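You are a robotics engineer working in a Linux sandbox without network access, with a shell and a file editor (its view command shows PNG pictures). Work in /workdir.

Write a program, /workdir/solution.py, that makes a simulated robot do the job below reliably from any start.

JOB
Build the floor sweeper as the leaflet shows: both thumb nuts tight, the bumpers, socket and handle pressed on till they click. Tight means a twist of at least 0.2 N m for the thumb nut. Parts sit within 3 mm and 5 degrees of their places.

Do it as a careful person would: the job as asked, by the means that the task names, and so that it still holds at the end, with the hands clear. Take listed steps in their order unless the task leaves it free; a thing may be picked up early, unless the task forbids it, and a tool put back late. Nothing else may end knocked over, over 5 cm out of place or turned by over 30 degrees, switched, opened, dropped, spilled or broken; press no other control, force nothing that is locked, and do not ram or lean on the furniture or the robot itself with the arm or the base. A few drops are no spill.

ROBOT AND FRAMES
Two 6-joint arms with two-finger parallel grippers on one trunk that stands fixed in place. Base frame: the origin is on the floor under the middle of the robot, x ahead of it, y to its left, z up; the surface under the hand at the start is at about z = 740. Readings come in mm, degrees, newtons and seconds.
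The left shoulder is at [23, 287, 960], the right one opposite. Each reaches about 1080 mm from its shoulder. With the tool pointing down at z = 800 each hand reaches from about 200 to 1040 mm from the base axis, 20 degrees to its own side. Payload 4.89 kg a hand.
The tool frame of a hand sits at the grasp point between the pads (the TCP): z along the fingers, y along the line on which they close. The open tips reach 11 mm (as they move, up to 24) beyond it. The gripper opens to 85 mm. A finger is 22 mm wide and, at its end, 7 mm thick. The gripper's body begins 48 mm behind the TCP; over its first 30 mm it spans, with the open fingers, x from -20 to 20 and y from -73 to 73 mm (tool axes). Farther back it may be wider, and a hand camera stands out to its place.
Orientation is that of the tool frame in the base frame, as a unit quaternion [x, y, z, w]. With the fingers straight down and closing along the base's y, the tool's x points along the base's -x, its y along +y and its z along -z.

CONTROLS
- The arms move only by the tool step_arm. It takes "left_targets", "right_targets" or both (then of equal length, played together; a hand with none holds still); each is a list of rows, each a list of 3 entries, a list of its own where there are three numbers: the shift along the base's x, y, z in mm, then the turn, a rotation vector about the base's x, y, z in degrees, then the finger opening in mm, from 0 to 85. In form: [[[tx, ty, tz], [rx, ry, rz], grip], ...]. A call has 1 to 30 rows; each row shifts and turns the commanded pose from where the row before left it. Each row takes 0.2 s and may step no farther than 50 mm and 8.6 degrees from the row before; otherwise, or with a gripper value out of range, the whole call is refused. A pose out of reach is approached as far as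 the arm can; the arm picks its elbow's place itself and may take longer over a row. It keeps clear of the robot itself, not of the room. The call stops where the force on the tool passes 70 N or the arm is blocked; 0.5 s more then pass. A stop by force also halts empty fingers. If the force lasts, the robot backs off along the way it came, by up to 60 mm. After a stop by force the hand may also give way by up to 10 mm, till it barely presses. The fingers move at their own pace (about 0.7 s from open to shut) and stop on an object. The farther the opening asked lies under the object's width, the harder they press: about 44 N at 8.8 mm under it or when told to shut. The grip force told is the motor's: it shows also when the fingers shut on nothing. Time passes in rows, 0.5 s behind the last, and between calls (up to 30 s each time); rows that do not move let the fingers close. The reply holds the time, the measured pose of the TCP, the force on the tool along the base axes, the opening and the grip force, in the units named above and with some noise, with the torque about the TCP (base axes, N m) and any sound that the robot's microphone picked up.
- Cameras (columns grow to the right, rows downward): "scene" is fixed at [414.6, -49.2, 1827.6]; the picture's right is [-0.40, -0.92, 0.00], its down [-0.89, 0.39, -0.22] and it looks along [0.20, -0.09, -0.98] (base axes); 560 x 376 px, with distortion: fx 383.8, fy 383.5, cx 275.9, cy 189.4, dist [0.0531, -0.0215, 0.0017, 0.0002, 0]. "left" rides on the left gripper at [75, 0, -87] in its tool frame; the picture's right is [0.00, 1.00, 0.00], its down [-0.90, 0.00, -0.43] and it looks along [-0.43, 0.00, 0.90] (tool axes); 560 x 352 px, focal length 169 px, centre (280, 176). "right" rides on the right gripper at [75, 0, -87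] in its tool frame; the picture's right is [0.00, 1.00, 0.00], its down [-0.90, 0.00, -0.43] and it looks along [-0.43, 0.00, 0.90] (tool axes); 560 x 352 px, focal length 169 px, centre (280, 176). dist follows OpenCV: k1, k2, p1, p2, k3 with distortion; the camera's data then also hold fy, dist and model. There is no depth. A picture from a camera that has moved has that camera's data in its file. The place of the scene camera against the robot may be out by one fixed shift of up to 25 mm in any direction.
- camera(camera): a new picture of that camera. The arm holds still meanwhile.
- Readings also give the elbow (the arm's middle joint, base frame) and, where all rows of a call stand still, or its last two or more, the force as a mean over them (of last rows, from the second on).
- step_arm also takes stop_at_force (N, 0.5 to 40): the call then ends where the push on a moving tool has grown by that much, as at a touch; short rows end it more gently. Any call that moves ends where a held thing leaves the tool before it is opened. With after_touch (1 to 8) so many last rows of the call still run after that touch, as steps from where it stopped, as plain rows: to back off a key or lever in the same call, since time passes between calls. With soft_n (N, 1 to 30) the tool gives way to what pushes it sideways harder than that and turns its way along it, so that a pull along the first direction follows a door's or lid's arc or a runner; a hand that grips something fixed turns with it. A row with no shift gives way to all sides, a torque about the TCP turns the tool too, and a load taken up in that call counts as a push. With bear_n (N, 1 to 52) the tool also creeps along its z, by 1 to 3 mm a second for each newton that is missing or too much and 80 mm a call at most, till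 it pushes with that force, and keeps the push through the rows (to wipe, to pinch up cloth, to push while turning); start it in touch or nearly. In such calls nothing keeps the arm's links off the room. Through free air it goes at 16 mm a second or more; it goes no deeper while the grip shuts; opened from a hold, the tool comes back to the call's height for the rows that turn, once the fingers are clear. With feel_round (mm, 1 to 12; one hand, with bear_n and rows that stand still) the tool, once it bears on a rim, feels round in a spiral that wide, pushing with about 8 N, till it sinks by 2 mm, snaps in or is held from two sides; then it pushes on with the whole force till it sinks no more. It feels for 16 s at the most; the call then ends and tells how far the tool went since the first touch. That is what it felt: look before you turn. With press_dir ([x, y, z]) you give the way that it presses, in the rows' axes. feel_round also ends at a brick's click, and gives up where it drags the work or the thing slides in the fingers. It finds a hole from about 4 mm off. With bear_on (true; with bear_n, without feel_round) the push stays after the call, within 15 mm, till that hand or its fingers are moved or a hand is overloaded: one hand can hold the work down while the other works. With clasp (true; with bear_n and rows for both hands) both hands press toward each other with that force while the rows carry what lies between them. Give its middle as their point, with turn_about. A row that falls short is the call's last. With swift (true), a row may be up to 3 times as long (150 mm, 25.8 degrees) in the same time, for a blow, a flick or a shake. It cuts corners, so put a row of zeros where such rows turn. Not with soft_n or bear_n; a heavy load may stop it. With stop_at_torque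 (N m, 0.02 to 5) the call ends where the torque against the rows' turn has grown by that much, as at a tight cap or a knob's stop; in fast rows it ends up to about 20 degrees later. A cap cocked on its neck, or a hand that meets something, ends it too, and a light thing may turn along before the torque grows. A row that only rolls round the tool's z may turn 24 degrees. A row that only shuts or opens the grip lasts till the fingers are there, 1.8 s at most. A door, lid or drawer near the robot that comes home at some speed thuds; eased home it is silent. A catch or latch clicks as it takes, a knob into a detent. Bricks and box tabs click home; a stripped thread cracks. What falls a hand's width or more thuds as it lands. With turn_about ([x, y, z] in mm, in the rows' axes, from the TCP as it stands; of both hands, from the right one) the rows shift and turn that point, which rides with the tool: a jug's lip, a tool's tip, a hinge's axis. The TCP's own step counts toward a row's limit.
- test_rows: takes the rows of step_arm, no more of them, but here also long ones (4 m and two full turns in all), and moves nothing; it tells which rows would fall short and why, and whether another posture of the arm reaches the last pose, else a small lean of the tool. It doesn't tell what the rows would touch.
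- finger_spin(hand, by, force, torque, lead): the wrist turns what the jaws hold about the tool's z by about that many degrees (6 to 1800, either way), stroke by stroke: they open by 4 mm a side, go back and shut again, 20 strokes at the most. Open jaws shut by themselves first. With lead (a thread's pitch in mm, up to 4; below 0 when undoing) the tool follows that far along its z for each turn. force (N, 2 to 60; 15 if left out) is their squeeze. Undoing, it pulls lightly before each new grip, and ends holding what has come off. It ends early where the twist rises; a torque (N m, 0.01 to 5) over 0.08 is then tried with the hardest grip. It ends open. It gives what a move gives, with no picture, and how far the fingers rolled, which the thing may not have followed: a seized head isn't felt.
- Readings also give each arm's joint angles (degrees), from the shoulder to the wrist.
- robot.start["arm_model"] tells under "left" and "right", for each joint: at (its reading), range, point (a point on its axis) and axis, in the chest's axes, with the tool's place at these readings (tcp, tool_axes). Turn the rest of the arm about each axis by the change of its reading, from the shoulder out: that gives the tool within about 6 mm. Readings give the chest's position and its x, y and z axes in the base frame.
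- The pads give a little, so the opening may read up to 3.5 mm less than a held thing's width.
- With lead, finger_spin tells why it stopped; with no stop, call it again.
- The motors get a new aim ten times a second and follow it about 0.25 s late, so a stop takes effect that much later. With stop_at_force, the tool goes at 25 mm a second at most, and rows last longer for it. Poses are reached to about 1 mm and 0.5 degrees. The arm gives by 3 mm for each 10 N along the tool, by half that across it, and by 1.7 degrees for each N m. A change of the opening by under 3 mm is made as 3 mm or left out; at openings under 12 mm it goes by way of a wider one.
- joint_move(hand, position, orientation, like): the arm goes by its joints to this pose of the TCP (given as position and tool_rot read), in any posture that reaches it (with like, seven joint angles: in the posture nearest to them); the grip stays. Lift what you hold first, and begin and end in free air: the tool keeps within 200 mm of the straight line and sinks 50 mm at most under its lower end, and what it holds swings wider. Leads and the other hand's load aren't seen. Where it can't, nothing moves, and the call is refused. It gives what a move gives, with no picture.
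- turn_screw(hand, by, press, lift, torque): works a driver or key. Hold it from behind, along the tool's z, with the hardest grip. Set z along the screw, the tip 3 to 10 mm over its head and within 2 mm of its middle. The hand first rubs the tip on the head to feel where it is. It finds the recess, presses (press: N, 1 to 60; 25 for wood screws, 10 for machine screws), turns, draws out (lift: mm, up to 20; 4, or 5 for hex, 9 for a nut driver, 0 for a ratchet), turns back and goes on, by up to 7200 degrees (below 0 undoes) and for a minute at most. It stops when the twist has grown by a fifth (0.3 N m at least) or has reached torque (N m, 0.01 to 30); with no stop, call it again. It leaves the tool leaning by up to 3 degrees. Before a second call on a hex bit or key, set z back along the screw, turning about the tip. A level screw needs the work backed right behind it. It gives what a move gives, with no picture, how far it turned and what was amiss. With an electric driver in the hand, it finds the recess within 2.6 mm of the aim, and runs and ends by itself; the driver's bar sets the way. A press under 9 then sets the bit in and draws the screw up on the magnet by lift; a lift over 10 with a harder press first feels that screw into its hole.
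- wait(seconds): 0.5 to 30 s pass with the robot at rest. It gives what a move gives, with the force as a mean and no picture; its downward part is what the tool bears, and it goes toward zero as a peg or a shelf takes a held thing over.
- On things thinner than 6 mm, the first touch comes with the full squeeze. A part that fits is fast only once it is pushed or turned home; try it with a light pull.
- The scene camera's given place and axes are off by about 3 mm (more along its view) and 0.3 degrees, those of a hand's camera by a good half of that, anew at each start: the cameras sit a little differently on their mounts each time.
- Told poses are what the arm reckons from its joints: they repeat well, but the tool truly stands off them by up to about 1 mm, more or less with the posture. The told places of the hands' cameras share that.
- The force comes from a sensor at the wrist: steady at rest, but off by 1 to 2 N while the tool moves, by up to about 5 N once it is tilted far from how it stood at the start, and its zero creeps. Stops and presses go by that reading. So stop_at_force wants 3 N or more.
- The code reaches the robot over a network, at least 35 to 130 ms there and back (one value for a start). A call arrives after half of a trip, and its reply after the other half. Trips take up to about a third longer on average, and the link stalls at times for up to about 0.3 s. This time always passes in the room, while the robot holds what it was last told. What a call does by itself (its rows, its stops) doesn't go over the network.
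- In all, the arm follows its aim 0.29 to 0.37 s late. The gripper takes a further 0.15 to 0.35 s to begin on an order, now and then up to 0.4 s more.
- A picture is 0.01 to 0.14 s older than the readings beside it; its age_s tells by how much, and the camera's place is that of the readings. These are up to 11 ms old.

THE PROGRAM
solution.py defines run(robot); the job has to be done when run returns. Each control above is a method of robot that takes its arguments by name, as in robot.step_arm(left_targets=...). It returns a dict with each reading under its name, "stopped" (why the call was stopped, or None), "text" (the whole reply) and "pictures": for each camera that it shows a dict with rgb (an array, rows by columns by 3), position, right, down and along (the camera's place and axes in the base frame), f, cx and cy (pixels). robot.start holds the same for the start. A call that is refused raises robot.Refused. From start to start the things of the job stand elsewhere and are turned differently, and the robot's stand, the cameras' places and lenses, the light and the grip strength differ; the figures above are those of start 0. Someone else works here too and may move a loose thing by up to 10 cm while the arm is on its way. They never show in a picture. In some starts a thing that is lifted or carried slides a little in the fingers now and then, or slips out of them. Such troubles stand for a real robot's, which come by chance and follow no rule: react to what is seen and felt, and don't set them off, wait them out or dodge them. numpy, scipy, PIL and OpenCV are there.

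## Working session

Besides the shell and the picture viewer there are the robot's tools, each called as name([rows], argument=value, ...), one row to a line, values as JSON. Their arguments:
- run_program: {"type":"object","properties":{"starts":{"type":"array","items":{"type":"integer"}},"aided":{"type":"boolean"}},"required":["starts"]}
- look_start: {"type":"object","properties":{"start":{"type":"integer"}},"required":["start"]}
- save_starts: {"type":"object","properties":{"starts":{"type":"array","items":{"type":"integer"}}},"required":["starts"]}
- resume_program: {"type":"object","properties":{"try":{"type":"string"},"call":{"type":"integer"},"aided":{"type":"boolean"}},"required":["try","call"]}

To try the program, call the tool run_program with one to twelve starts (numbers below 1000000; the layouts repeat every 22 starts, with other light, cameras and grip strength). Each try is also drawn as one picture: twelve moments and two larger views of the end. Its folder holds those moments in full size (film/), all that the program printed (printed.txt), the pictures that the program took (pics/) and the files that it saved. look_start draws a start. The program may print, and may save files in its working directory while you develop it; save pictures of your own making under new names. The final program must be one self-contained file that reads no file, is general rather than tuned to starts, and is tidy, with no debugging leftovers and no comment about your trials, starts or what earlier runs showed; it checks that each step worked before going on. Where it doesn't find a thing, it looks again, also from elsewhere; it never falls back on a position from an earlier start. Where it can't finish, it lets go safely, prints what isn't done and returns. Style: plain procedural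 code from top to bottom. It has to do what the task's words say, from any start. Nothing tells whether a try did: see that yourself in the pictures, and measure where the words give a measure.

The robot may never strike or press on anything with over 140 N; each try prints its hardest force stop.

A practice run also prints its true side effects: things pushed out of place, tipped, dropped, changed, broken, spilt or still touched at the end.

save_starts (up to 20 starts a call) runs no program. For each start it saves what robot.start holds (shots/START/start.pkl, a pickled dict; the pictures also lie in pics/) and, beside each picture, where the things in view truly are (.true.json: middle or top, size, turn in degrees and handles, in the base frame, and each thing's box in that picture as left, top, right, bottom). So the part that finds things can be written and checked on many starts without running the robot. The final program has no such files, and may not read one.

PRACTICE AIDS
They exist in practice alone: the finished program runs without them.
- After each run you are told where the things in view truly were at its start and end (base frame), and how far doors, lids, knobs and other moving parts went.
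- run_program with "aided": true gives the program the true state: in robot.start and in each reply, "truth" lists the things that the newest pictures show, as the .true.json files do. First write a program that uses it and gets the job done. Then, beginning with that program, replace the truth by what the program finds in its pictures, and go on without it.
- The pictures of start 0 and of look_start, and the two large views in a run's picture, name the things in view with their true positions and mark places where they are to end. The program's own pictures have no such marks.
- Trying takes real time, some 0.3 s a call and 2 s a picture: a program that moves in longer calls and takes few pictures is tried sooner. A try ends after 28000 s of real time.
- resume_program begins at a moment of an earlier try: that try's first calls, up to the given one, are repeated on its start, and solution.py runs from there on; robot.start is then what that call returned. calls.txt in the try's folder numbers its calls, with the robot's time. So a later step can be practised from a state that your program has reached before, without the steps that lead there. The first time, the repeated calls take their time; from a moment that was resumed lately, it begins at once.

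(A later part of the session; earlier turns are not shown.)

```bash
cd /workdir && cat src/30_world.py
```

```text
# ---------------------------------------------------------------- what lies on the bench

ROOM = {"bench": 740.0, "clutter": None}
THINGS = []
MAP_CORNER, MAP_SIZE, CELL = np.array([200.0, -900.0]), (500, 900), 2.0
VOXEL, TALLEST, NEAREST, STATION = 6.0, 300.0, 280.0, 600.0
FLAT = (6, 6, 0.3, 0.05, 0.05, 4)
FREE = (4, 4, 4, 15, 15, 15)
LONG = (6, 6, 4, 5, 5, 5)
FAR_FIT, GOOD_FIT = 0.2, 0.3
UPRIGHT, ON_SIDE = (0, 0), (90, 90)
GROUPS = (["chassis"], ["cover"], ["pan"], ["socket"], ["roller"], ["comb"], ["handle"], ["wheel", "nut", "bumper"])
# What gives a part away: its paints, the size of its blob and, for each height of that, how its axis may lean.
SIGNS = {"chassis": ((GREY,), 65, {15: [UPRIGHT]}),
         "cover": ((RED,), 50, {16: [UPRIGHT]}),
         "pan": ((BLUE,), 26, {16: [UPRIGHT, ON_SIDE, (140, 170)]}),
         "socket": ((GREEN,), 10, {18: [(70, 110), UPRIGHT, (180, 180)]}),
         "roller": ((BRISTLE,), 26, {22: [(85, 95)]}),
         "comb": ((YELLOW,), 14, {24: [UPRIGHT], 4: [ON_SIDE]}),
         "handle": ((DARK,), 10, {180: [UPRIGHT], 12: [ON_SIDE]}),
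         "wheel": ((DARK, WHITE), 11, {20: [(20, 55), (80, 90)]}),
         "nut": ((DARK,), 8, {16: [UPRIGHT, (15, 100), (160, 180)]}),
         "bumper": ((WHITE,), 8, {16: [UPRIGHT, (15, 90)]})}


def things(kind, state=None):
    return [thing for thing in THINGS if thing["kind"] == kind and state in (None, thing["state"])]


def add_thing(kind, place, state="loose"):
    THINGS.append({"kind": kind, "shape": SHAPES[kind], "pose": place, "state": state})
    return THINGS[-1]


def forget(thing):
    THINGS[:] = [other for other in THINGS if other is not thing]


def middle_of(thing):
    return apply(thing["pose"], thing["shape"]["middle"])


def bodies(*but):
    return [(thing["shape"], thing["pose"]) for thing in THINGS if not any(thing is other for other in but)]


def leeway_of(kind):
    return FLAT if kind == "chassis" else LONG if SHAPES[kind]["radius"] > 40 else FREE


def map_points(height):
    rows, columns = np.mgrid[:MAP_SIZE[0], :MAP_SIZE[1]]
    return np.dstack([MAP_CORNER[0] + rows * CELL, MAP_CORNER[1] + columns * CELL,
                      np.full(rows.shape, ROOM["bench"] + height)])


def map_cells(points):
    cells = np.round((np.asarray(points)[..., :2] - MAP_CORNER) / CELL)
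    return np.clip(cells, 0, np.subtract(MAP_SIZE, 1)).astype(np.int32)


def disc(radius):
    return cv2.getStructuringElement(cv2.MORPH_ELLIPSE, (2 * round(radius / CELL) + 1,) * 2)


def mosaic(views, layers, height):
    """One layer of each view, laid on a level plane; steep and near views count most."""
    points, total, weights = map_points(height), 0.0, 1e-9
    for view, layer in zip(views, layers):
        pixels, sight = project(view, points), eye_of(view)[:3, 3] - points
        far = np.linalg.norm(sight, axis=2)
        weight = sample(open_pixels(view), pixels, cv2.BORDER_CONSTANT) * (300 / far) ** 2
        weight *= np.maximum(sight[..., 2] / far - 0.5, 0) ** 3
        total, weights = total + weight * sample(layer.astype(np.float32), pixels), weights + weight
    return (total / weights).astype(np.float32)


def footprints(shapes, margin):
    mask = np.zeros(MAP_SIZE, np.uint8)
    for shape, place in shapes:
        cv2.fillConvexPoly(mask, cv2.convexHull(map_cells(apply(place, shape["corners"]))[:, ::-1].copy()), 1)
    return cv2.dilate(mask, disc(margin)) > 0


def best_views(views, point, count):
    """The numbers of the views that show a point best."""
    rated = []
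    for number, view in enumerate(views):
        sight = eye_of(view)[:3, 3] - point
        if sample(open_pixels(view), project(view, point)[None, None], cv2.BORDER_CONSTANT)[0, 0] > 0.99:
            rated.append((sight @ sight / max(sight[2], 1), number))
    return [number for _, number in sorted(rated)[:count]]


def resting_guesses(kind, spot, lean):
    """Poses in which a part may lie with its middle near a spot and its axis leaning within a range."""
    shape, count = SHAPES[kind], 3000 if kind == "chassis" else 1200
    turns = np.column_stack([RANDOM.uniform(*lean, count), RANDOM.uniform(0, 360, count)])
    rotations = Rotation.from_euler("xz", turns, degrees=True)
    places = np.tile(np.eye(4), (count, 1, 1))
    places[:, :3, :3] = rotations.as_matrix()
    marked = shape["skin"][shape["skin_paint"] != STEEL]
    scatter = RANDOM.normal(size=(count, 3)) * (3 + 0.05 * shape["radius"])
    places[:, :3, 3] = spot - rotations.apply((marked.min(axis=0) + marked.max(axis=0)) / 2) + scatter
    raised = 0 if kind == "chassis" else RANDOM.uniform(0, support_height(spot) + 10, count)
    places[:, 2, 3] = ROOM["bench"] - (places[:, 2, :3] @ shape["corners"].T).min(axis=1) + raised
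    return places


def search_spot(views, tables, kind, spot, leans, others, tries):
    """The best pose of a part near a spot, and its merit. The first range of leans is the usual one."""
    best = (None, -1.0)
    for lean in leans:
        guesses = resting_guesses(kind, spot, lean)
        place, merit = search_pose(views, tables, SHAPES[kind], guesses, leeway_of(kind), others, tries=tries)
        merit *= stands_out(views, tables, SHAPES[kind], place) * (1 if lean is leans[0] else 0.95)
        if merit > best[1]:
            best = (place, merit)
    return best


def support_height(spot):
    """How high the chassis or the cover stands under a spot."""
    height = 0.0
    for thing in things("chassis") + things("cover"):
        if np.all(np.abs(apply(inverse(thing["pose"]), spot)[:2]) < (105, 80)):
            top = WALL_TOP if thing["kind"] == "chassis" else COVER_TOP
            height = max(height, thing["pose"][2, 3] + top - ROOM["bench"])
    return height


def likely_spots(views, tables, kind, height, area):
    """Where blobs of about a part's paint and size lie, the clearest first."""
    colours, size, _ = SIGNS[kind]
    plan = area * mosaic(views, [soft(table[..., list(colours)].max(axis=2) - 0.4, 0.2) for table in tables], height)
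    blobs = cv2.GaussianBlur(plan, (0, 0), size / CELL) - cv2.GaussianBlur(plan, (0, 0), 2 * size / CELL)
    peaks = np.argwhere((blobs == cv2.dilate(blobs, disc(size))) & (blobs > 0.008) & area)
    return [np.append(MAP_CORNER + cell * CELL, ROOM["bench"] + height)
            for cell in sorted(peaks, key=lambda cell: -blobs[tuple(cell)])]


def clashes(kind, place, *but):
    """Whether a part in this pose would lie within a known thing."""
    shape = SHAPES[kind]
    return any(np.mean(distance_to(there, apply(inverse(where) @ place, shape["skin"])) < 0) > 0.25
               or np.mean(distance_to(shape, apply(inverse(place) @ where, there["skin"])) < 0) > 0.25
               for there, where in bodies(*but))


def find_parts(views, kinds, area):
    """Adds missing parts of these kinds that show within an area of the map; tells whether it found any."""
    others = bodies()
    tables = [paint_table(view, others) for view in views]
    found = []
    for kind in kinds:
        missing = COUNTS[kind] - len(things(kind))
        for height, leans in SIGNS[kind][2].items():
            for spot in likely_spots(views, tables, kind, height, area)[:missing + 3 + len(kinds)]:
                chosen = best_views(views, spot, 3)
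                if chosen:
                    place, merit = search_spot([views[k] for k in chosen], [tables[k] for k in chosen], kind, spot,
                                               leans, others, 4 // len(leans))
                    found.append((merit * area[tuple(map_cells(place[:3, 3]))], kind, place))
                    log("  cand", kind, spot, place[:3, 3], place[:3, 2], merit, found[-1][0])
    for merit, kind, place in sorted(found, key=lambda entry: -entry[0] * (1.6 if entry[1] == "wheel" else 1)):
        best = max(entry[0] for entry in found if entry[1] == kind)
        if merit > max(FAR_FIT, best / 2) and len(things(kind)) < COUNTS[kind] and not clashes(kind, place):
            add_thing(kind, place)
            log("found", kind, place[:3, 3], place[:3, 2], merit)
    return len(THINGS) > len(others)


def find_all_parts(views, area, groups=GROUPS):
    for group in groups:
        for _ in range(3):
            missing = [kind for kind in group if len(things(kind)) < COUNTS[kind]]
            if not missing or not find_parts(views, missing, area):
                break


def shows_bench(views, height):
    """The map cells at a height through which some view sees the bare bench."""
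    points, seen = map_points(height), False
    for view in views:
        if "bench" not in view:
            wood = ((view["paint"][..., BENCH] > 0.8) & (open_pixels(view) > 0)).astype(np.uint8)
            _, labels, stats, _ = cv2.connectedComponentsWithStats(cv2.erode(wood, np.ones((3, 3), np.uint8)))
            view["bench"] = ((stats[labels, cv2.CC_STAT_AREA] > 400) & (labels > 0)).astype(np.float32)
        seen = seen | (sample(view["bench"], project(view, points), cv2.BORDER_CONSTANT) > 0.9)
    return seen


def heights_seen(views):
    """How high things may stand on the bench: as high as no view sees the bench through them."""
    standing, height = ndimage.distance_transform_edt(ROOM["top"]) * CELL > 30, np.zeros(MAP_SIZE, np.float32)
    for level in np.arange(12, TALLEST, 12):
        standing &= ndimage.binary_dilation(~shows_bench(views, level), iterations=3)
        height[standing] = level + 12
    return np.maximum(ndimage.minimum_filter(height, 3), height * (height > 80))


def match_plan(layers, pattern, size, yaws, area):
    """The pose on the bench at which a pattern, a function of x and y, matches some maps best."""
    best, cells = (-np.inf, None), round(size / CELL)
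    for yaw in yaws:
        local = np.dstack(np.mgrid[-cells:cells + 1, -cells:cells + 1]) * CELL @ turn(Z * yaw)[:2, :2]
        score = area * sum(cv2.filter2D(layer.astype(np.float32), -1, kernel, borderType=cv2.BORDER_CONSTANT)
                           for layer, kernel in zip(layers, pattern(local[..., 0], local[..., 1])))
        cell = np.unravel_index(np.argmax(score), score.shape)
        if score[cell] > best[0]:
            best = (score[cell], pose([*(MAP_CORNER + np.multiply(cell, CELL)), ROOM["bench"]], turn(Z * yaw)))
    log("pattern", best[0], best[1][:3, 3])
    return best[1]


def board_pattern(kind, x, y):
    """A board is redder than the bench round it, and its pegs and forks are dark."""
    (low_x, low_y, _), (high_x, high_y, _) = SHAPES[kind]["solids"][0][0][[0, -1]]
    beyond = np.max([low_x - x, x - high_x, low_y - y, y - high_y], axis=0)
    inside, around = beyond < 0, (beyond >= 0) & (beyond < 10)
    points = np.column_stack([x.ravel(), y.ravel(), np.full(x.size, 14)])
    pegs = np.zeros(x.shape)
    pegs[inside] = np.abs(distance_to(SHAPES[kind], points[inside.ravel()]) + 2) < 3
    return [inside / inside.sum() - around / around.sum(), 1.5 * pegs / pegs.sum()]


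def leaflet_pattern(x, y):
    inside = (x > 0) & (x < 40) & (np.abs(y) < 210)
    around = (x > -20) & (x < 40) & (np.abs(y) < 270) & ~inside
    return [around / around.sum() - inside / inside.sum()]


def add_fixture(kind, views, guess, play, reaches):
    leeway = (play, play, 0.1, 0.02, 0.02, play / 3)
    return add_thing(kind, fit_edges(views, SHAPES[kind], guess, leeway, bodies(), reaches)[0], "fixed")


def map_bench(views):
    """Finds the wooden top, the leaflet on it and the work place before that leaflet."""
    wood = shows_bench(views, 0).astype(np.uint8)
    _, labels, stats, _ = cv2.connectedComponentsWithStats(cv2.morphologyEx(wood, cv2.MORPH_OPEN, disc(10)))
    cells = np.argwhere(labels == 1 + np.argmax(stats[1:, cv2.CC_STAT_AREA]))
    top = np.zeros(MAP_SIZE, np.uint8)
    cv2.fillConvexPoly(top, cv2.boxPoints(cv2.minAreaRect(cells[:, ::-1].copy())).astype(np.int32), 1)
    ROOM["top"] = top > 0
    guess = match_plan([wood], leaflet_pattern, 280, range(-40, 41, 2), ROOM["top"])
    leaflet = add_fixture("leaflet", views, guess, 5, (5, 3, 2))
    x, y, _ = np.moveaxis(map_points(0), 2, 0)
    ROOM["station"] = (np.abs(y - leaflet["pose"][1, 3]) < STATION) & (x > NEAREST) & ~footprints(bodies(), 0)
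    ROOM["station"] &= ROOM["top"].any(axis=1, keepdims=True) & (x < x[ROOM["top"]].max() - 15)


def find_boards(views):
    """Adds the two boards, whose forks and pegs the fingers have to miss."""
    images = [cv2.GaussianBlur(view["image"], (0, 0), 0.6) for view in views]
    redness = mosaic(views, [(i[..., 0] + i[..., 2] - 2 * i[..., 1]) / (i.sum(axis=2) + 0.1) for i in images], 8)
    light = np.log(mosaic(views, [i.sum(axis=2) for i in images], 14) + 0.1)
    wood = (mosaic(views, [view["paint"][..., BENCH] for view in views], 8) > 0.7) & ROOM["station"]
    wood &= ndimage.distance_transform_edt(ROOM["top"]) * CELL > 25
    roomy = ndimage.distance_transform_edt(ROOM["station"]) * CELL
    redness = np.clip((redness - np.median(redness[wood])) / 0.02, -1, 1)
    spots = np.clip((cv2.GaussianBlur(light, (0, 0), 4) - light) / 0.15, -1, 1)
    for kind, size, turns in (("rack", 230, 360), ("strip", 140, 180)):
        bare = wood & ~footprints(bodies(), 4)
        guess = match_plan([redness * bare, spots * bare], functools.partial(board_pattern, kind), size,
                           range(0, turns, 2), roomy > 0.6 * SHAPES[kind]["half"][1])
        add_fixture(kind, [views[k] for k in best_views(views, guess[:3, 3], 4)], guess, 2, (2, 1.5))


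def find_racked_parts(views):
    """Adds the combs and the handle if they show in their holders."""
    rack = things("rack")[0]["pose"]
    for kind, at in (("comb", (0, 0, 21)), ("comb", (47, 0, 21)), ("handle", (166, -66, 8))):
        guess = rack @ pose(at, turn(Z * 90))
        tables = [paint_table(view, bodies()) for view in views]
        place, share = fit_edges(views, SHAPES[kind], guess, (1, 1, 0.3, 0.3, 0.3, 0.5), bodies(), (3, 2))
        shown = paint_score(views, tables, SHAPES[kind], place[None], 400)[1][0]
        if shown > -0.5 and not clashes(kind, place):
            add_thing(kind, place)
            log("found", kind, place[:3, 3], share, shown)


def map_clutter(views):
    """Maps what has no model, on the bench and beyond it, and takes the tall things out of the work place."""
    top, height = ROOM["top"], heights_seen(views)
    height[footprints(bodies(), 25)] = 0
    _, labels, stats, _ = cv2.connectedComponentsWithStats((height > 70).astype(np.uint8))
    foreign = (labels > 0) & (stats[labels, cv2.CC_STAT_WIDTH:cv2.CC_STAT_AREA].max(axis=2) * CELL > 60)
    ROOM["station"] &= cv2.dilate(foreign.astype(np.uint8), disc(10)) == 0
    rows = np.flatnonzero(top.any(axis=1))
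    beside = np.clip((ndimage.distance_transform_edt(~top) * CELL - 170) * 2.5, 0, TALLEST)
    beside[:(rows[0] + rows[-1]) // 2] = np.minimum(beside[:(rows[0] + rows[-1]) // 2], 40)
    ROOM["height"] = np.maximum(height, beside)
    ROOM["height"][:round((NEAREST + 60 - MAP_CORNER[0]) / CELL)] = 0
    ROOM["height"][rows[-1] + 1:] = 3 * TALLEST


def spread_clutter():
    """Turns the heights of all that has no model into a distance field."""
    step = round(VOXEL / CELL)
    parts = [(thing["shape"], thing["pose"]) for thing in THINGS if thing["state"] != "fixed"]
    ROOM["height"][footprints(parts, 18) & ROOM["station"]] = 0
    free = np.arange(0, 2 * TALLEST, VOXEL) >= ndimage.maximum_filter(ROOM["height"], step)[::step, ::step, None]
    ROOM["clutter"] = ndimage.distance_transform_edt(free).astype(np.float32) * VOXEL - VOXEL / 2
```

```bash
cd /workdir && cat src/40_arms.py src/50_looking.py && cat t3.py e2.py
```

```text
# ---------------------------------------------------------------- the arms

ROBOT = {}
ARMS = {hand: {"side": side, "held": None} for hand, side in zip(HANDS, (1, -1))}
DOWN = np.diag([-1.0, 1.0, -1.0])
CAMERA = np.array([75.0, 0.0, -87.0])
UPPER_ARM, FOREARM, WRIST_ASIDE, WRIST_LINK, WRIST_TO_TCP = 425.0, 392.2, 134.0, 100.0, 242.1
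HAND_BALLS = np.array([[84, 0, -101, 31], [50, 0, -120, 22], [0, 0, -105, 41], [0, 0, -145, 43],
                       [0, 0, -190, 45], [0, 0, -242, 50], [0, 0, -275, 48]], float)
ROLL_LIMIT = 168


def other(hand):
    return HANDS[1 - HANDS.index(hand)]


def take_readings(reply):
    for hand, arm in ARMS.items():
        arm["tool"] = pose(reply[f"{hand}_position"], Rotation.from_quat(reply[f"{hand}_tool_rot"]).as_matrix())
        arm["gap"] = float(np.clip(reply[f"{hand}_finger_gap"], 0, 85))
        arm["force"] = np.array(reply[f"{hand}_force"], float)
        if "aim" not in arm or np.any(np.greater(apart(arm["aim"], arm["tool"]), (1.3, 0.6))):
            arm["aim"] = arm["tool"]
        if arm["held"]:
            arm["held"]["pose"] = arm["tool"] @ arm["hold"]
    return reply


def wrist_axes(hand, places, alongs):
    """The wrist point, the normal of the arm's plane and the direction of the wrist link."""
    arm = ARMS[hand]
    wrist = places - WRIST_TO_TCP * alongs
    out = wrist - arm["base"]
    swing = np.arctan2(out[:, 1], out[:, 0]) + arm["side"] * np.arcsin(
        WRIST_ASIDE / np.maximum(np.hypot(out[:, 0], out[:, 1]), WRIST_ASIDE))
    normal = np.column_stack([-np.sin(swing), np.cos(swing), np.zeros(len(swing))])
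    return wrist, normal, np.cross(alongs, normal)


def roll_of(hand, tools):
    link = wrist_axes(hand, tools[:, :3, 3], tools[:, :3, 2])[2]
    return np.degrees(np.arctan2(-np.sum(link * tools[:, :3, 1], axis=1), -np.sum(link * tools[:, :3, 0], axis=1)))


def posture(hand, tools):
    """For each tool pose, how much reach the arm has to spare, and balls (x, y, z, radius) that cover it."""
    arm = ARMS[hand]
    wrist, normal, link = wrist_axes(hand, tools[:, :3, 3], tools[:, :3, 2])
    knuckle, inward = wrist - WRIST_LINK * unit(link), -arm["side"] * normal
    end = knuckle - (WRIST_ASIDE - 7) * inward
    span = np.linalg.norm(end - arm["base"], axis=1, keepdims=True)
    line = (end - arm["base"]) / span
    ahead = np.minimum((span ** 2 + UPPER_ARM ** 2 - FOREARM ** 2) / (2 * span), UPPER_ARM)
    elbow = arm["base"] + ahead * line + np.sqrt(UPPER_ARM ** 2 - ahead ** 2) * np.cross(line, normal)
    centres = [tools[:, :3, :3] @ ball[:3] + tools[:, :3, 3] for ball in HAND_BALLS]
    centres += [(wrist + knuckle) / 2, knuckle, knuckle - 25 * unit(link), (knuckle + end) / 2, end - 25 * inward]
    forearm = [end + (elbow - end) * k / 6 for k in range(7)]
    centres += forearm + [elbow + 131 * inward + (arm["base"] - elbow) * k / 5 for k in range(6)]
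    radii = np.concatenate([HAND_BALLS[:, 3], [45, 50, 48, 48, 48], [55] * 7, [75] * 6])
    balls = np.dstack([np.stack(centres, axis=1), np.tile(radii, (len(tools), 1))])
    folded = np.linalg.norm(balls[:, :3, None, :3] - balls[:, None, -13:, :3], axis=3).min(axis=(1, 2)) < 115
    awkward = folded | (span[:, 0] < 230) | (np.linalg.norm(link, axis=1) < 0.35)
    awkward |= np.abs(roll_of(hand, tools)) > ROLL_LIMIT
    return np.where(awkward, -100.0, UPPER_ARM + FOREARM - 12 - span[:, 0]), balls


def between(hand, start, goal, fractions):
    """Tool poses on a straight line; the wrist rolls the way round that its range allows."""
    fractions = np.asarray(fractions, float)[:, None]
    tools = np.tile(np.eye(4), (len(fractions), 1, 1))
    tools[:, :3, 3] = start[:3, 3] + fractions * (goal[:3, 3] - start[:3, 3])
    lean = turn_of(turn_onto(start[:3, 2], goal[:3, 2]))
    tools[:, :3, 2] = Rotation.from_rotvec(fractions * lean, degrees=True).apply(start[:3, 2].copy())
    first, last = np.radians(roll_of(hand, np.array([start, goal])))
    roll = first + fractions * (last - first)
    link = unit(wrist_axes(hand, tools[:, :3, 3], tools[:, :3, 2])[2])
    tools[:, :3, 0] = np.sin(roll) * np.cross(tools[:, :3, 2], link) - np.cos(roll) * link
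    tools[:, :3, 1] = np.cross(tools[:, :3, 2], tools[:, :3, 0])
    if abs(last - first) < 1 and apart(start, goal)[1] < 30:
        turns = Rotation.from_rotvec(fractions * offset_of(goal, start)[3:], degrees=True)
        tools[:, :3, :3] = turns.as_matrix() @ start[:3, :3]
    return tools


def way_length(hand, start, goal):
    """The length of a move in mm, a degree of turn counting as 6."""
    tools = between(hand, start, goal, np.linspace(0, 1, 13))
    return 12 * max(max(far, 6 * turned) for far, turned in map(apart, tools[:-1], tools[1:]))


def room_around(points, but=()):
    """The distance of each point from the bench and all that stands on it, exact up to 90 mm."""
    flat = points.reshape(-1, 3)
    room = flat[:, 2] - ROOM["bench"]
    if ROOM["clutter"] is not None:
        cells = (flat - [*MAP_CORNER, ROOM["bench"]]) / VOXEL
        room = np.minimum(room, ndimage.map_coordinates(ROOM["clutter"], cells.T, order=1, mode="nearest"))
    for shape, place in bodies(*but, *(arm["held"] for arm in ARMS.values())):
        local = apply(inverse(place), flat)
        beyond = np.linalg.norm(np.maximum(np.abs(local - shape["middle"]) - shape["half"], 0), axis=1)
        near = np.flatnonzero(beyond < np.minimum(room, 90))
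        if len(near):
            exact = distance_to(shape, local[near])
            room[near] = np.minimum(room[near], np.where(exact > 0, np.maximum(exact, beyond[near]), exact))
    return room.reshape(points.shape[:-1])


def carried(tools, points):
    return np.einsum("nij,kj->nki", tools[:, :3, :3], points) + tools[:, None, :3, 3]


def room_between(hand, tools, gap, there, there_gap):
    """For each tool pose, the room between this arm and the other one, with its tool there."""
    balls, theirs = posture(hand, tools)[1], posture(other(hand), there[None])[1][0]
    far = np.linalg.norm(balls[:, :, None, :3] - theirs[:, :3], axis=3) - balls[:, :, None, 3] - theirs[:, 3]
    room = far.min(axis=(1, 2)) - 12
    mine, yours = fingers_model(round(gap)), fingers_model(round(there_gap))
    for k in np.flatnonzero(room < 220):
        local = inverse(there) @ tools[k]
        room[k] = min(room[k], distance_to(yours, apply(local, mine["hull"][::3])).min(),
                      np.min(distance_to(yours, apply(inverse(there), balls[k, :, :3])) - balls[k, :, 3]) - 5,
                      np.min(distance_to(mine, apply(inverse(tools[k]), theirs[:, :3])) - theirs[:, 3]) - 5)
    return room


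def clearance(hand, tools, gap, but=(), every=1, laden=False, alone=False):
    """For each tool pose, the least room round the fingers and the arm; below zero also when out of reach."""
    arm, twin = ARMS[hand], ARMS[other(hand)]
    spare, balls = posture(hand, tools)
    if spare.min() < 0:
        return np.minimum(spare, 0) - 50
    fingers = fingers_model(round(gap))
    points = np.vstack([fingers["corners"], fingers["hull"][::every]])
    if laden and arm["held"]:
        points = np.vstack([points, apply(arm["hold"], arm["held"]["shape"]["hull"][::3])])
    room = np.minimum(room_around(carried(tools, points), but).min(axis=1),
                      np.min(room_around(balls[:, :-6, :3], but) - balls[:, :-6, 3], axis=1) - 4)
    return room if alone else np.minimum(room, room_between(hand, tools, gap, twin["tool"], twin["gap"]))


def send(hand, tools, grip=None, **options):
    """Steps through tool poses, and gives the last reply."""
    arm = ARMS[hand]
    arm["grip"] = arm["grip"] if grip is None else float(np.clip(grip, 0, 85))
    for begin in range(0, len(tools), 30):
        batch = list(tools[begin:begin + 30])
        steps = [offset_of(to, since) for since, to in zip([tools[begin - 1] if begin else arm["aim"]] + batch, batch)]
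        rows = [[step[:3].tolist(), step[3:].tolist(), arm["grip"]] for step in steps]
        arm["aim"] = batch[-1]
        reply = take_readings(ROBOT["link"].step_arm(**{f"{hand}_targets": rows}, **options))
        if reply["stopped"]:
            break
    return reply


def glide(hand, goals, grip=None):
    """Moves along straight legs, easing into and out of each one."""
    tools, start = [], ARMS[hand]["aim"]
    for goal in goals:
        steps = np.linspace(0, 1, 3 + int(way_length(hand, start, goal) / 30))[1:]
        tools.extend(between(hand, start, goal, steps ** 2 * (3 - 2 * steps)))
        start = goal
    return send(hand, tools, grip)["stopped"] is None


def feel(hand, goal, force, step=5.0):
    """Moves slowly and stops at a touch; tells whether the way was free."""
    start = ARMS[hand]["aim"]
    steps = np.linspace(0, 1, 2 + int(way_length(hand, start, goal) / step))[1:]
    return send(hand, between(hand, start, goal, steps), stop_at_force=force)["stopped"] is None


def settle(hand, goal):
    """Moves to a near pose and trims what the joints' friction leaves over."""
    arm = ARMS[hand]
    glide(hand, [goal])
    for _ in range(2):
        error = offset_of(arm["tool"], goal)
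        if np.linalg.norm(error[:3]) < 0.5 and np.linalg.norm(error[3:]) < 0.25:
            break
        arm["aim"] = nudged(goal, error * (1 if np.linalg.norm(error[:3]) > 1.3 else 0.5))
        send(hand, [goal] * 2)


def set_fingers(hand, opening):
    send(hand, [ARMS[hand]["aim"]] * 3, opening)


def backed(tool, distance):
    return shifted(tool, -distance * tool[:3, 2])


def raised(hand, tool, height):
    """A pose lifted till the fingers and their load are that high, and drawn in as far as the reach demands."""
    arm = ARMS[hand]
    low = tool[2, 3] - 25
    if arm["held"]:
        low = min(low, apply(tool @ arm["hold"], arm["held"]["shape"]["corners"])[:, 2].min())
    tool = shifted(tool, Z * max(0, ROOM["bench"] + height - low))
    spare = posture(hand, tool[None])[0][0]
    return shifted(tool, unit((tool[:3, 3] - arm["base"]) * [1, 1, 0]) * min(0, 1.3 * spare - 3) * (spare != -100))


def route(hand, goal, gap):
    """Corners of a free way to a pose, as low as may be, or None."""
    start = ARMS[hand]["aim"]
    gaps = {round(gap), round(ARMS[hand]["gap"])}
    ends = [min(clearance(hand, end[None], g, every=9, laden=True)[0] for g in gaps) for end in (start, goal)]
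    heights = [0] * (apart(start, goal)[0] < 90) + [70, 110, 170, 250, 330]
    for attempt in range(150):
        height = heights[attempt] if attempt < len(heights) else RANDOM.uniform(70, 330)
        corners = [start, goal]
        if attempt >= len(heights):
            corners = [shifted(backed(end, RANDOM.uniform(0, 120)), RANDOM.normal(size=3) * [40, 40, 0]) for end in corners]
            middle = between(hand, *corners, [RANDOM.uniform(0.2, 0.8)])[0]
            corners.insert(1, shifted(middle, [RANDOM.uniform(-250, 50), RANDOM.normal() * 100, 0]))
        corners = [raised(hand, corner, height) for corner in corners] + [goal]
        wanted = max(6.0, 25 - attempt / 4)
        for a, b in zip([start] + corners, corners):
            tools = between(hand, a, b, np.linspace(0, 1, 2 + int(way_length(hand, a, b) / 18))[1:])
            need = wanted
            for end, room in zip((start, goal), ends):
                gone = np.linalg.norm(tools[:, :3, 3] - end[:3, 3], axis=1)
                need = np.minimum(need, max(room, -5) - 2 + np.maximum(0, gone - 40) / 6)
            if any(np.any(clearance(hand, tools, g, every=9, laden=True) < need) for g in gaps):
                break
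        else:
            log("route", hand, attempt, ends)
            return [b for a, b in zip([start] + corners, corners) if b is goal or max(apart(a, b)) > 0.5]
    log("NO ROUTE", hand, start[:3, 3], goal[:3, 3], ends)
    return None


def travel(hand, goal, grip=None):
    """Goes to a pose by a free way; tells whether the hand got there."""
    corners = route(hand, goal, ARMS[hand]["gap"] if grip is None else grip)
    if corners is None or not glide(hand, corners, grip):
        return False
    if apart(ARMS[hand]["tool"], goal)[0] > 1.3:
        glide(hand, [goal])
    return apart(ARMS[hand]["tool"], goal)[0] < 3


def park(hand):
    goal = pose([400, ARMS[hand]["side"] * 560, ROOM["bench"] + 350], DOWN)
    return apart(ARMS[hand]["tool"], goal)[0] < 70 or travel(hand, goal)


def snap(hand):
    picture = ROBOT["link"].camera(camera=hand)["pictures"][hand]
    return make_view(picture, hand, ARMS[hand]["tool"], ARMS[hand]["gap"])


def connect(robot):
    ROBOT["link"] = robot
    take_readings(robot.start)
    for hand, arm in ARMS.items():
        arm["base"] = np.add(robot.start["chest position"], robot.start["arm_model"][hand]["point"][0])
        arm["grip"] = 85.0
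        MOUNT[hand] = np.eye(4)


# ---------------------------------------------------------------- looking

SURVEY = ((560, 420, 0), (560, 100, 0), (760, 120, 70), (800, 330, 100), (800, 480, 100))


def survey_views():
    """Pictures of the whole bench, from above everything that stands on it."""
    views, height = [], ROOM["bench"] + 360
    for hand, arm in ARMS.items():
        travel(hand, pose([*arm["tool"][:2, 3], height], arm["tool"][:3, :3]))
    for hand, arm in ARMS.items():
        park(other(hand))
        for x, y, yaw in SURVEY:
            if travel(hand, pose([x, arm["side"] * y, height], turn(Z * arm["side"] * yaw) @ DOWN), 85):
                views.append(snap(hand))
    return views


from dev import *
import dev
def one(r):
    s=int(r.split('start')[1]); CAST.clear(); THINGS.clear(); ROOM.pop('foreign',0); ROOM.pop('hull',0)
    for h in HANDS: MOUNT[h]=np.eye(4)
    d=rundir(r); vs=[load_view(d,e) for e in trace(d) if e['what']=='view'][:10]
    T=truth_of([{'truth':json.load(open(f))['things']} for f in glob.glob(f'shots/{s%22}/pics/*.true.json')])
    out=[]; dev.log=lambda *a: out.append(a)
    t=time.time(); map_bench(vs); find_parts(vs,['chassis'],ROOM['station']); c=things('chassis')
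    if c: c[0]['pose']=fit_mounts(vs,SHAPES['chassis'],c[0]['pose'],FLAT,bodies(c[0]),(3,2,1.5))
    find_all_parts(vs,ROOM['station'],GROUPS[:5]); map_clutter(vs); find_boards(vs); find_racked_parts(vs); find_all_parts(vs,ROOM['station']); spread_clutter(); t=time.time()-t
    txt=f'{s} ({t:.0f}s): '
    def near(kind,p): return min([np.linalg.norm((np.array(u['centre'])-p)[:2]) for u in T if NAMES[u['name']]==kind]+[999])
    for a in out:
        if a[0]=='pattern': txt+='P%.2f '%a[1]
        if a[0]=='found': e=near(a[1],a[2]); txt+='%s%s %.2f '%(a[1][:3],'' if e<4 or a[1]=='handle' else '!!%d(%d,%d)'%(e,*a[2][:2]),a[-1])
    txt+=' MISSING '+' '.join(k for k in COUNTS if len(things(k))<COUNTS[k])+'  false: '
    for k in COUNTS:
        f=[a[-1] for a in out if a[0]=='  cand' and a[1]==k and (near(k,a[3])>25 if k!='handle' else a[4][2]<.9)]
        if f and max(f)>.1: txt+='%s %.2f '%(k[:3],max(f))
    print(txt,flush=True)
    return planimg(vs)[:,60:]
if __name__=='__main__':
    from multiprocessing import Pool
    cv2.setNumThreads(1)
    ims=Pool(2).map(one,[f'006_start{s}' if s.isdigit() else s for s in sys.argv[1:]],1)
    mont(ims[:9],'v/a.png',3,.75)
def devrun(robot):
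    connect(robot)
    survey_views()
```

```bash
cd /workdir && cat devhook.py build.py dev.py ed.py mont.py
```

```text
# ================================================================ DEV
import pickle as _pk, time as _tm, traceback as _tb
np.set_printoptions(precision=2, suppress=True, linewidth=250)
_D = {"n": 0, "clock": 0, "t0": _tm.time()}
_LOG = open("log.txt", "w")
_TR = open("trace.pkl", "wb")
def _fmt(a):
    if isinstance(a, (float, np.floating)): return "%.2f" % a
    if isinstance(a, (list, tuple)): return "(" + " ".join(map(_fmt, a)) + ")"
    return str(a)
def log(*a):
    _LOG.write("[%d %.0fs] " % (_D["n"], _D["clock"]) + " ".join(map(_fmt, a)) + "\n"); _LOG.flush()
def _world():
    return [{k: v for k, v in t.items() if k not in ("shape", "views")} for t in THINGS]
def _dump(**k):
    _pk.dump(k, _TR); _TR.flush()
def _state(tag):
    _dump(what="state", tag=tag, n=_D["n"], things=_world(), mount=dict(MOUNT), cast=dict(CAST),
          room={k: (np.packbits(v), v.shape) if isinstance(v, np.ndarray) and v.dtype == bool else v for k, v in ROOM.items() if k != "clutter"},
          arms={h: {k: v for k, v in a.items() if k != "held"} for h, a in ARMS.items()})
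    log("STATE", tag)
def _restore(st):
    THINGS[:] = [dict(t, shape=SHAPES[t["kind"]]) for t in st["things"]]
    MOUNT.update(st["mount"]); CAST.update(st["cast"])
    for k, v in st["room"].items():
        ROOM[k] = np.unpackbits(v[0])[:v[1][0] * v[1][1]].reshape(v[1]) > 0 if isinstance(v, tuple) else v
    if "height" in ROOM: spread_clutter()
    for h in HANDS: ARMS[h].update(st["arms"][h])
class _Link:
    def __init__(s, r): s.r = r; s.start = r.start; s.Refused = r.Refused
    def __getattr__(s, name):
        def f(**k):
            _D["n"] += 1
            r = getattr(s.r, name)(**k)
            _D["clock"] = r.get("clock", _D["clock"]); _D["last"] = r
            if r.get("truth"): _D["truth"] = r["truth"]
            if name != "camera":
                h = k.get("hand") or ("left" if "left_targets" in k else "right")
                rows = k.get(h + "_targets", [])
                opt = {a: b for a, b in k.items() if not a.endswith("targets")}
                log("   .", name[:4], h, len(rows), rows[-1][2] if rows else "", opt or "", "p", r.get(h + "_position"), "F", r.get(h + "_force"), "T", r.get(h + "_wrist_torque"),
                    "gap", r.get(h + "_finger_gap"), r.get(h + "_finger_force"),
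                    " | ".join(l[:260] for l in r["text"].split("\n") if not l.startswith(("left", "right", "clock", "chest"))).replace("the force on the tool changed by as much as was asked; the commanded pose now lies on the row's line, as far along as", "TOUCH"))
            return r
        return f
_mv = make_view
def make_view(picture, hand, tool, gap):
    v = _mv(picture, hand, tool, gap); v["n"] = _D["n"]
    _dump(what="view", n=_D["n"], hand=hand, tool=tool, gap=gap, picture={k: x for k, x in picture.items() if k != "rgb"}, things=_world(), mount=dict(MOUNT), cast=dict(CAST), truth=_D.get("truth"))
    log("   . view", hand)
    return v
def mark(tag, views, kind, place):
    _dump(what="fit", tag=tag, n=_D["n"], views=[v["n"] for v in views], kind=kind, place=place, things=_world(), mount=dict(MOUNT))
_run = globals().get("run")
def run(robot):
    try:
        (globals().get("devrun") or _run)(_Link(robot))
    except Exception:
        log(_tb.format_exc()); print(_tb.format_exc()[-700:])
    _state("end")
    print("calls", _D["n"], "clock", _D["clock"], "real", round(_tm.time() - _D["t0"]), "cpu", round(_tm.process_time()))
"""build.py final | dev [extra.py] [run_dir call]"""
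import sys,glob,re,pickle,base64,zlib,ast
src=''.join(open(f).read() for f in sorted(glob.glob('/workdir/src/*.py'))).rstrip()+'\n'
def trace(d):
    f=open(d+'/trace.pkl','rb'); out=[]
    while True:
        try: out.append(pickle.load(f))
        except Exception: return out
def strip(src):
    lines=src.split('\n'); drop=set()
    for n in ast.walk(ast.parse(src)):
        if isinstance(n,ast.Expr) and isinstance(n.value,ast.Call) and getattr(n.value.func,'id','') in('log','mark','_state'):
            drop|=set(range(n.lineno-1,n.end_lineno))
    return '\n'.join(l for i,l in enumerate(lines) if i not in drop)
if __name__=='__main__':
    a=sys.argv[1:]
    if a[0]=='final': src=strip(src)
    else:
        src='import os\nos.environ["OPENBLAS_NUM_THREADS"]="1"\n'+src+open('/workdir/devhook.py').read()
        if len(a)>2:
            st=[e for e in trace(glob.glob('/workdir/runs/'+a[2]+'*')[0]) if e['what']=='state' and e['n']==int(a[3])][-1]
            src+='\nimport base64,zlib\n_ST=_pk.loads(zlib.decompress(base64.b64decode(%r)))\n'%base64.b64encode(zlib.compress(pickle.dumps(st)))
        if len(a)>1: src+='\n'+open(a[1]).read()
    compile(src,'s','exec'); open('/workdir/solution.py','w').write(src); print(len(src.split('\n')),'lines')
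import os
os.environ["OPENBLAS_NUM_THREADS"]="1"
import glob,pickle,cv2,numpy as np,sys,time,json
from mont import mont
np.set_printoptions(precision=2,suppress=True,linewidth=200)
for f in sorted(glob.glob('/workdir/src/*.py')): exec(compile(open(f).read(),f,'exec'))
for h in HANDS: MOUNT[h]=np.eye(4)
def L(f): return pickle.load(open(f,'rb'))
def V0(f,hand):
    d=L(f); v=make_view(d,hand,pose(*d['tool']),d['gap']); v['rgb']=d['rgb']; return v
PAL=np.array([[60,110,160],[0,0,0],[255,255,255],[0,0,0],[0,255,255],[255,0,0],[0,0,255],[0,200,0],[0,0,0]],'f')
def classimg(v): return np.clip(v['paint']@PAL,0,255).astype('u1')
def bgrof(v): return np.ascontiguousarray(np.clip(v['image'][:,:,::-1]*125,0,255).astype('u1'))
def overlay(v,shape,place,others=(),size=460,margin=12,reach=2,wide=1):
    px=project(v,apply(place,shape['corners']))
    lo=np.clip(px.min(0)-margin,0,[540,330]);hi=np.clip(px.max(0)+margin,lo+10,[560,352]); lo=lo.astype(int);hi=hi.astype(int)
    s=min(size*wide/(hi-lo)[0],size/(hi-lo)[1])
    im=cv2.resize(bgrof(v)[lo[1]:hi[1],lo[0]:hi[0]],None,fx=s,fy=s,interpolation=cv2.INTER_CUBIC)
    pts,n,found,w=find_edges(v,shape,place,others,reach)
    p=project(v,apply(place,pts))
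    for a,b,t in zip(p,found,w):
        ok=t>.25 and np.linalg.norm(a-b)<.8
        cv2.circle(im,tuple((((a-lo+.5)*s-.5)*8).astype(int)),8,(0,255,0) if ok else (0,0,255),-1,cv2.LINE_AA,3)
    return im
def log(*a): print(*a)
def planimg(views,h=10):
    im=np.dstack([mosaic(views,[v['image'][...,k] for v in views],h) for k in(2,1,0)]); im=np.clip(im*125,0,255).astype('u1')
    if 'height' in ROOM:
        H=ROOM['height']
        im[...,2]=np.where(H>0,np.clip(110+H/2.3,0,255),im[...,2]); im[...,1]=np.where(H>0,im[...,1]//2,im[...,1])
    if 'station' in ROOM: im[...,0]=np.where(~ROOM['station'],220,im[...,0])
    S=1.3; im=cv2.resize(im,None,fx=S,fy=S)
    for t in THINGS:
        for c,_ in t['shape']['solids']:
            p=((apply(t['pose'],c)[:,:2]-MAP_CORNER)/CELL+.5)*S-.5
            cv2.polylines(im,[cv2.convexHull((p[:,::-1]*8).astype(np.int32))],True,{'nut':(255,0,255),'bumper':(255,255,0)}.get(t['kind'],(0,255,0)),1,cv2.LINE_8,3)
    return np.ascontiguousarray(im[::-1,::-1][20:-50,130:-100])
def mark(*a): pass
def _state(*a): pass
import build
def trace(d):
    es=build.trace(d); vs=[e for e in es if e['what']=='view']
    fs=sorted([f for f in glob.glob(d+'/pics/*.png') if 'scene' not in f and not os.path.basename(f).startswith('000')],key=lambda f:int(os.path.basename(f).split('_')[0]))
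    for e,f in zip(vs,fs[-len(vs):]): e['file']=f
    return es
def rundir(r): return glob.glob('/workdir/runs/'+r+'*')[0] if not os.path.isdir('/workdir/runs/'+r) else '/workdir/runs/'+r
def load_view(d,e):
    f=e["file"]
    p=dict(e['picture'],rgb=np.ascontiguousarray(cv2.imread(f)[:,:,::-1])); CAST.update(e['cast'])
    v=make_view(p,e['hand'],e['tool'],e['gap']); v['rgb']=p['rgb']; v['n']=e['n']; return v
def set_world(e):
    THINGS[:]=[dict(t,shape=SHAPES[t['kind']]) for t in e['things']]; MOUNT.update(e['mount'])
NAMES={'sweeper chassis':'chassis','brush roller':'roller','drive wheel':'wheel','brush comb':'comb','dust pan':'pan','sweeper cover':'cover','thumb nut':'nut','corner bumper':'bumper','handle socket':'socket','telescopic handle':'handle'}
def truth_of(es):
    out=[]
    for e in es:
        for t in e.get('truth') or []:
            if not any(t['name']==u['name'] and np.linalg.norm(np.subtract(t['centre'],u['centre']))<8 for u in out): out.append(t)
    return out
import glob
def sub(a,b,n=1):
    hits=[(p,open(p).read()) for p in sorted(glob.glob('/workdir/src/*.py'))]; hits=[(p,s) for p,s in hits if a in s]
    assert sum(s.count(a) for p,s in hits)==n or (n==0 and hits),(a,[(p,s.count(a)) for p,s in hits])
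    for p,s in hits: open(p,'w').write(s.replace(a,b))
def fn(text,after=None):
    """replace (or insert after a named function) top-level functions"""
    import ast
    for node in ast.parse(text).body:
        lines=text.split('\n'); new=lines[min([node.lineno]+[d.lineno for d in node.decorator_list])-1:node.end_lineno]
        for name,replace in ((node.name,True),(after,False)):
            done=False
            for p in sorted(glob.glob('/workdir/src/*.py')):
                s=open(p).read(); L=s.split('\n')
                for m in ast.parse(s).body:
                    if isinstance(m,ast.FunctionDef) and m.name==name:
                        a=min([m.lineno]+[d.lineno for d in m.decorator_list])-1
                        L[a:m.end_lineno]=new if replace else L[a:m.end_lineno]+['','']+new
                        open(p,'w').write('\n'.join(L)); done=True; break
                if done: break
            if done: break
        assert done,node.name
        after=node.name
def rm(*names):
    import ast
    for name in names:
        for p in sorted(glob.glob('/workdir/src/*.py')):
            s=open(p).read(); L=s.split('\n')
            for m in ast.parse(s).body:
                if isinstance(m,ast.FunctionDef) and m.name==name:
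                    del L[min([m.lineno]+[d.lineno for d in m.decorator_list])-1:m.end_lineno+2]; open(p,'w').write('\n'.join(L))
import cv2,sys,numpy as np
def mont(files,out,cols=2,scale=1.0):
    ims=[cv2.imread(f) if isinstance(f,str) else f for f in files]
    ims=[cv2.resize(i,None,fx=scale,fy=scale,interpolation=cv2.INTER_CUBIC) for i in ims]
    h=max(i.shape[0] for i in ims); w=max(i.shape[1] for i in ims)
    rows=(len(ims)+cols-1)//cols
    M=np.zeros((rows*h,cols*w,3),np.uint8)
    for k,i in enumerate(ims):
        M[k//cols*h:k//cols*h+i.shape[0],k%cols*w:k%cols*w+i.shape[1]]=i
        if isinstance(files[k],str):
            cv2.putText(M,files[k][-30:],(k%cols*w+3,k//cols*h+12),0,0.4,(0,255,0),1)
    cv2.imwrite(out,M)
if __name__=='__main__':
    mont(sys.argv[4:],sys.argv[1],int(sys.argv[2]),float(sys.argv[3]))
```

```bash
cd /workdir && ls v runs runs/004* runs/003* | head -80; python3 mont.py v/b.png 2 1.3 start0/pics/000_scene.png start0/pics/000_left.png start0/pics/000_right.png; python3 - <<'E'
import json
d=json.load(open('/workdir/shots/0/pics/000_scene.true.json'))
for t in d['things']: print({k:v for k,v in t.items() if k!='box'})
print([k for k in d if k!='things'])
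E
```

```text
runs:
003_start0
004_start0
005_start8
005_start9
006_start22
006_start23
006_start24
006_start25
006_start26
006_start27
006_start28
006_start29
006_start30
006_start31
006_start32

runs/003_start0:
000_leaf.pkl
001_leaf.pkl
002_leaf.pkl
003_leaf.pkl
004_leaf.pkl
005_leaf.pkl
006_leaf.pkl
007_leaf.pkl
008_leaf.pkl
009_leaf.pkl
010_leaf.pkl
011_leaf.pkl
012_leaf.pkl
013_ch.pkl
014_ch.pkl
015_ch.pkl
016_ch.pkl
017_ch.pkl
018_ch.pkl
019_ch.pkl
020_ch.pkl
021_cho.pkl
022_cho.pkl
023_cho.pkl
024_cho.pkl
025_cho.pkl
calls.txt
film
film.png
pics
printed.txt
solution.py

runs/004_start0:
000_roller.pkl
001_roller.pkl
002_roller.pkl
003_roller.pkl
004_wheel.pkl
005_wheel.pkl
006_wheel.pkl
007_wheel.pkl
008_comb.pkl
009_comb.pkl
010_comb.pkl
011_comb.pkl
012_handle.pkl
013_handle.pkl
014_handle.pkl
015_handle.pkl
016_handle.pkl
017_bumper.pkl
018_bumper.pkl
019_nut.pkl
020_nut.pkl
021_gap.pkl
022_gap.pkl
023_gap.pkl
024_gap.pkl
025_gap.pkl
026_gap.pkl
027_gap.pkl
{'name': 'sweeper chassis', 'centre': [628.0, -84.0, 768.0], 'size': [248.0, 150.0, 57.0], 'yaw': -95.0, 'tilt': 0, 'foot_top_z': [740.0, 797.0]}
{'name': 'brush roller', 'centre': [441.0, -427.0, 759.0], 'size': [147.0, 36.0, 36.0], 'yaw': -43.0, 'tilt': 71, 'foot_top_z': [735.0, 782.0]}
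{'name': 'drive wheel', 'centre': [932.0, -430.0, 754.0], 'size': [30.0, 38.0, 38.0], 'yaw': 139.0, 'tilt': 121, 'foot_top_z': [730.0, 778.0]}
{'name': 'drive wheel', 'centre': [668.0, -450.0, 754.0], 'size': [30.0, 38.0, 38.0], 'yaw': 143.0, 'tilt': 111, 'foot_top_z': [727.0, 781.0]}
{'name': 'drive wheel', 'centre': [779.0, -447.0, 754.0], 'size': [30.0, 38.0, 38.0], 'yaw': 130.0, 'tilt': 62, 'foot_top_z': [728.0, 780.0]}
{'name': 'drive wheel', 'centre': [867.0, -486.0, 754.0], 'size': [30.0, 38.0, 38.0], 'yaw': 53.0, 'tilt': 62, 'foot_top_z': [728.0, 780.0]}
{'name': 'brush comb', 'centre': [645.0, -345.0, 761.0], 'size': [143.0, 3.0, 26.0], 'yaw': -90.0, 'tilt': 0, 'foot_top_z': [748.0, 774.0]}
{'name': 'dust pan', 'centre': [664.0, 96.0, 756.0], 'size': [128.0, 37.0, 32.0], 'yaw': -3.0, 'tilt': 0, 'foot_top_z': [740.0, 772.0]}
{'name': 'brush comb', 'centre': [692.0, -345.0, 761.0], 'size': [143.0, 3.0, 26.0], 'yaw': -90.0, 'tilt': 0, 'foot_top_z': [748.0, 774.0]}
{'name': 'dust pan', 'centre': [868.0, 181.0, 756.0], 'size': [128.0, 37.0, 32.0], 'yaw': -132.0, 'tilt': 0, 'foot_top_z': [740.0, 772.0]}
{'name': 'sweeper cover', 'centre': [505.0, 225.0, 757.0], 'size': [200.0, 152.0, 35.0], 'yaw': 5.0, 'tilt': 0, 'foot_top_z': [740.0, 775.0]}
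{'name': 'thumb nut', 'centre': [766.0, 117.0, 747.0], 'size': [27.0, 27.0, 15.0], 'yaw': 156.0, 'tilt': 0, 'foot_top_z': [740.0, 755.0]}
{'name': 'corner bumper', 'centre': [775.0, -137.0, 755.0], 'size': [27.0, 27.0, 14.0], 'yaw': 2.0, 'tilt': 0, 'foot_top_z': [748.0, 762.0]}
{'name': 'thumb nut', 'centre': [481.0, -75.0, 747.0], 'size': [27.0, 27.0, 15.0], 'yaw': -174.0, 'tilt': 0, 'foot_top_z': [740.0, 755.0]}
{'name': 'corner bumper', 'centre': [426.0, -220.0, 747.0], 'size': [27.0, 27.0, 14.0], 'yaw': 175.0, 'tilt': 0, 'foot_top_z': [740.0, 754.0]}
{'name': 'handle socket', 'centre': [770.0, -42.0, 760.0], 'size': [25.0, 25.0, 46.0], 'yaw': 19.0, 'tilt': 90, 'foot_top_z': [748.0, 773.0]}
['time_s']
```

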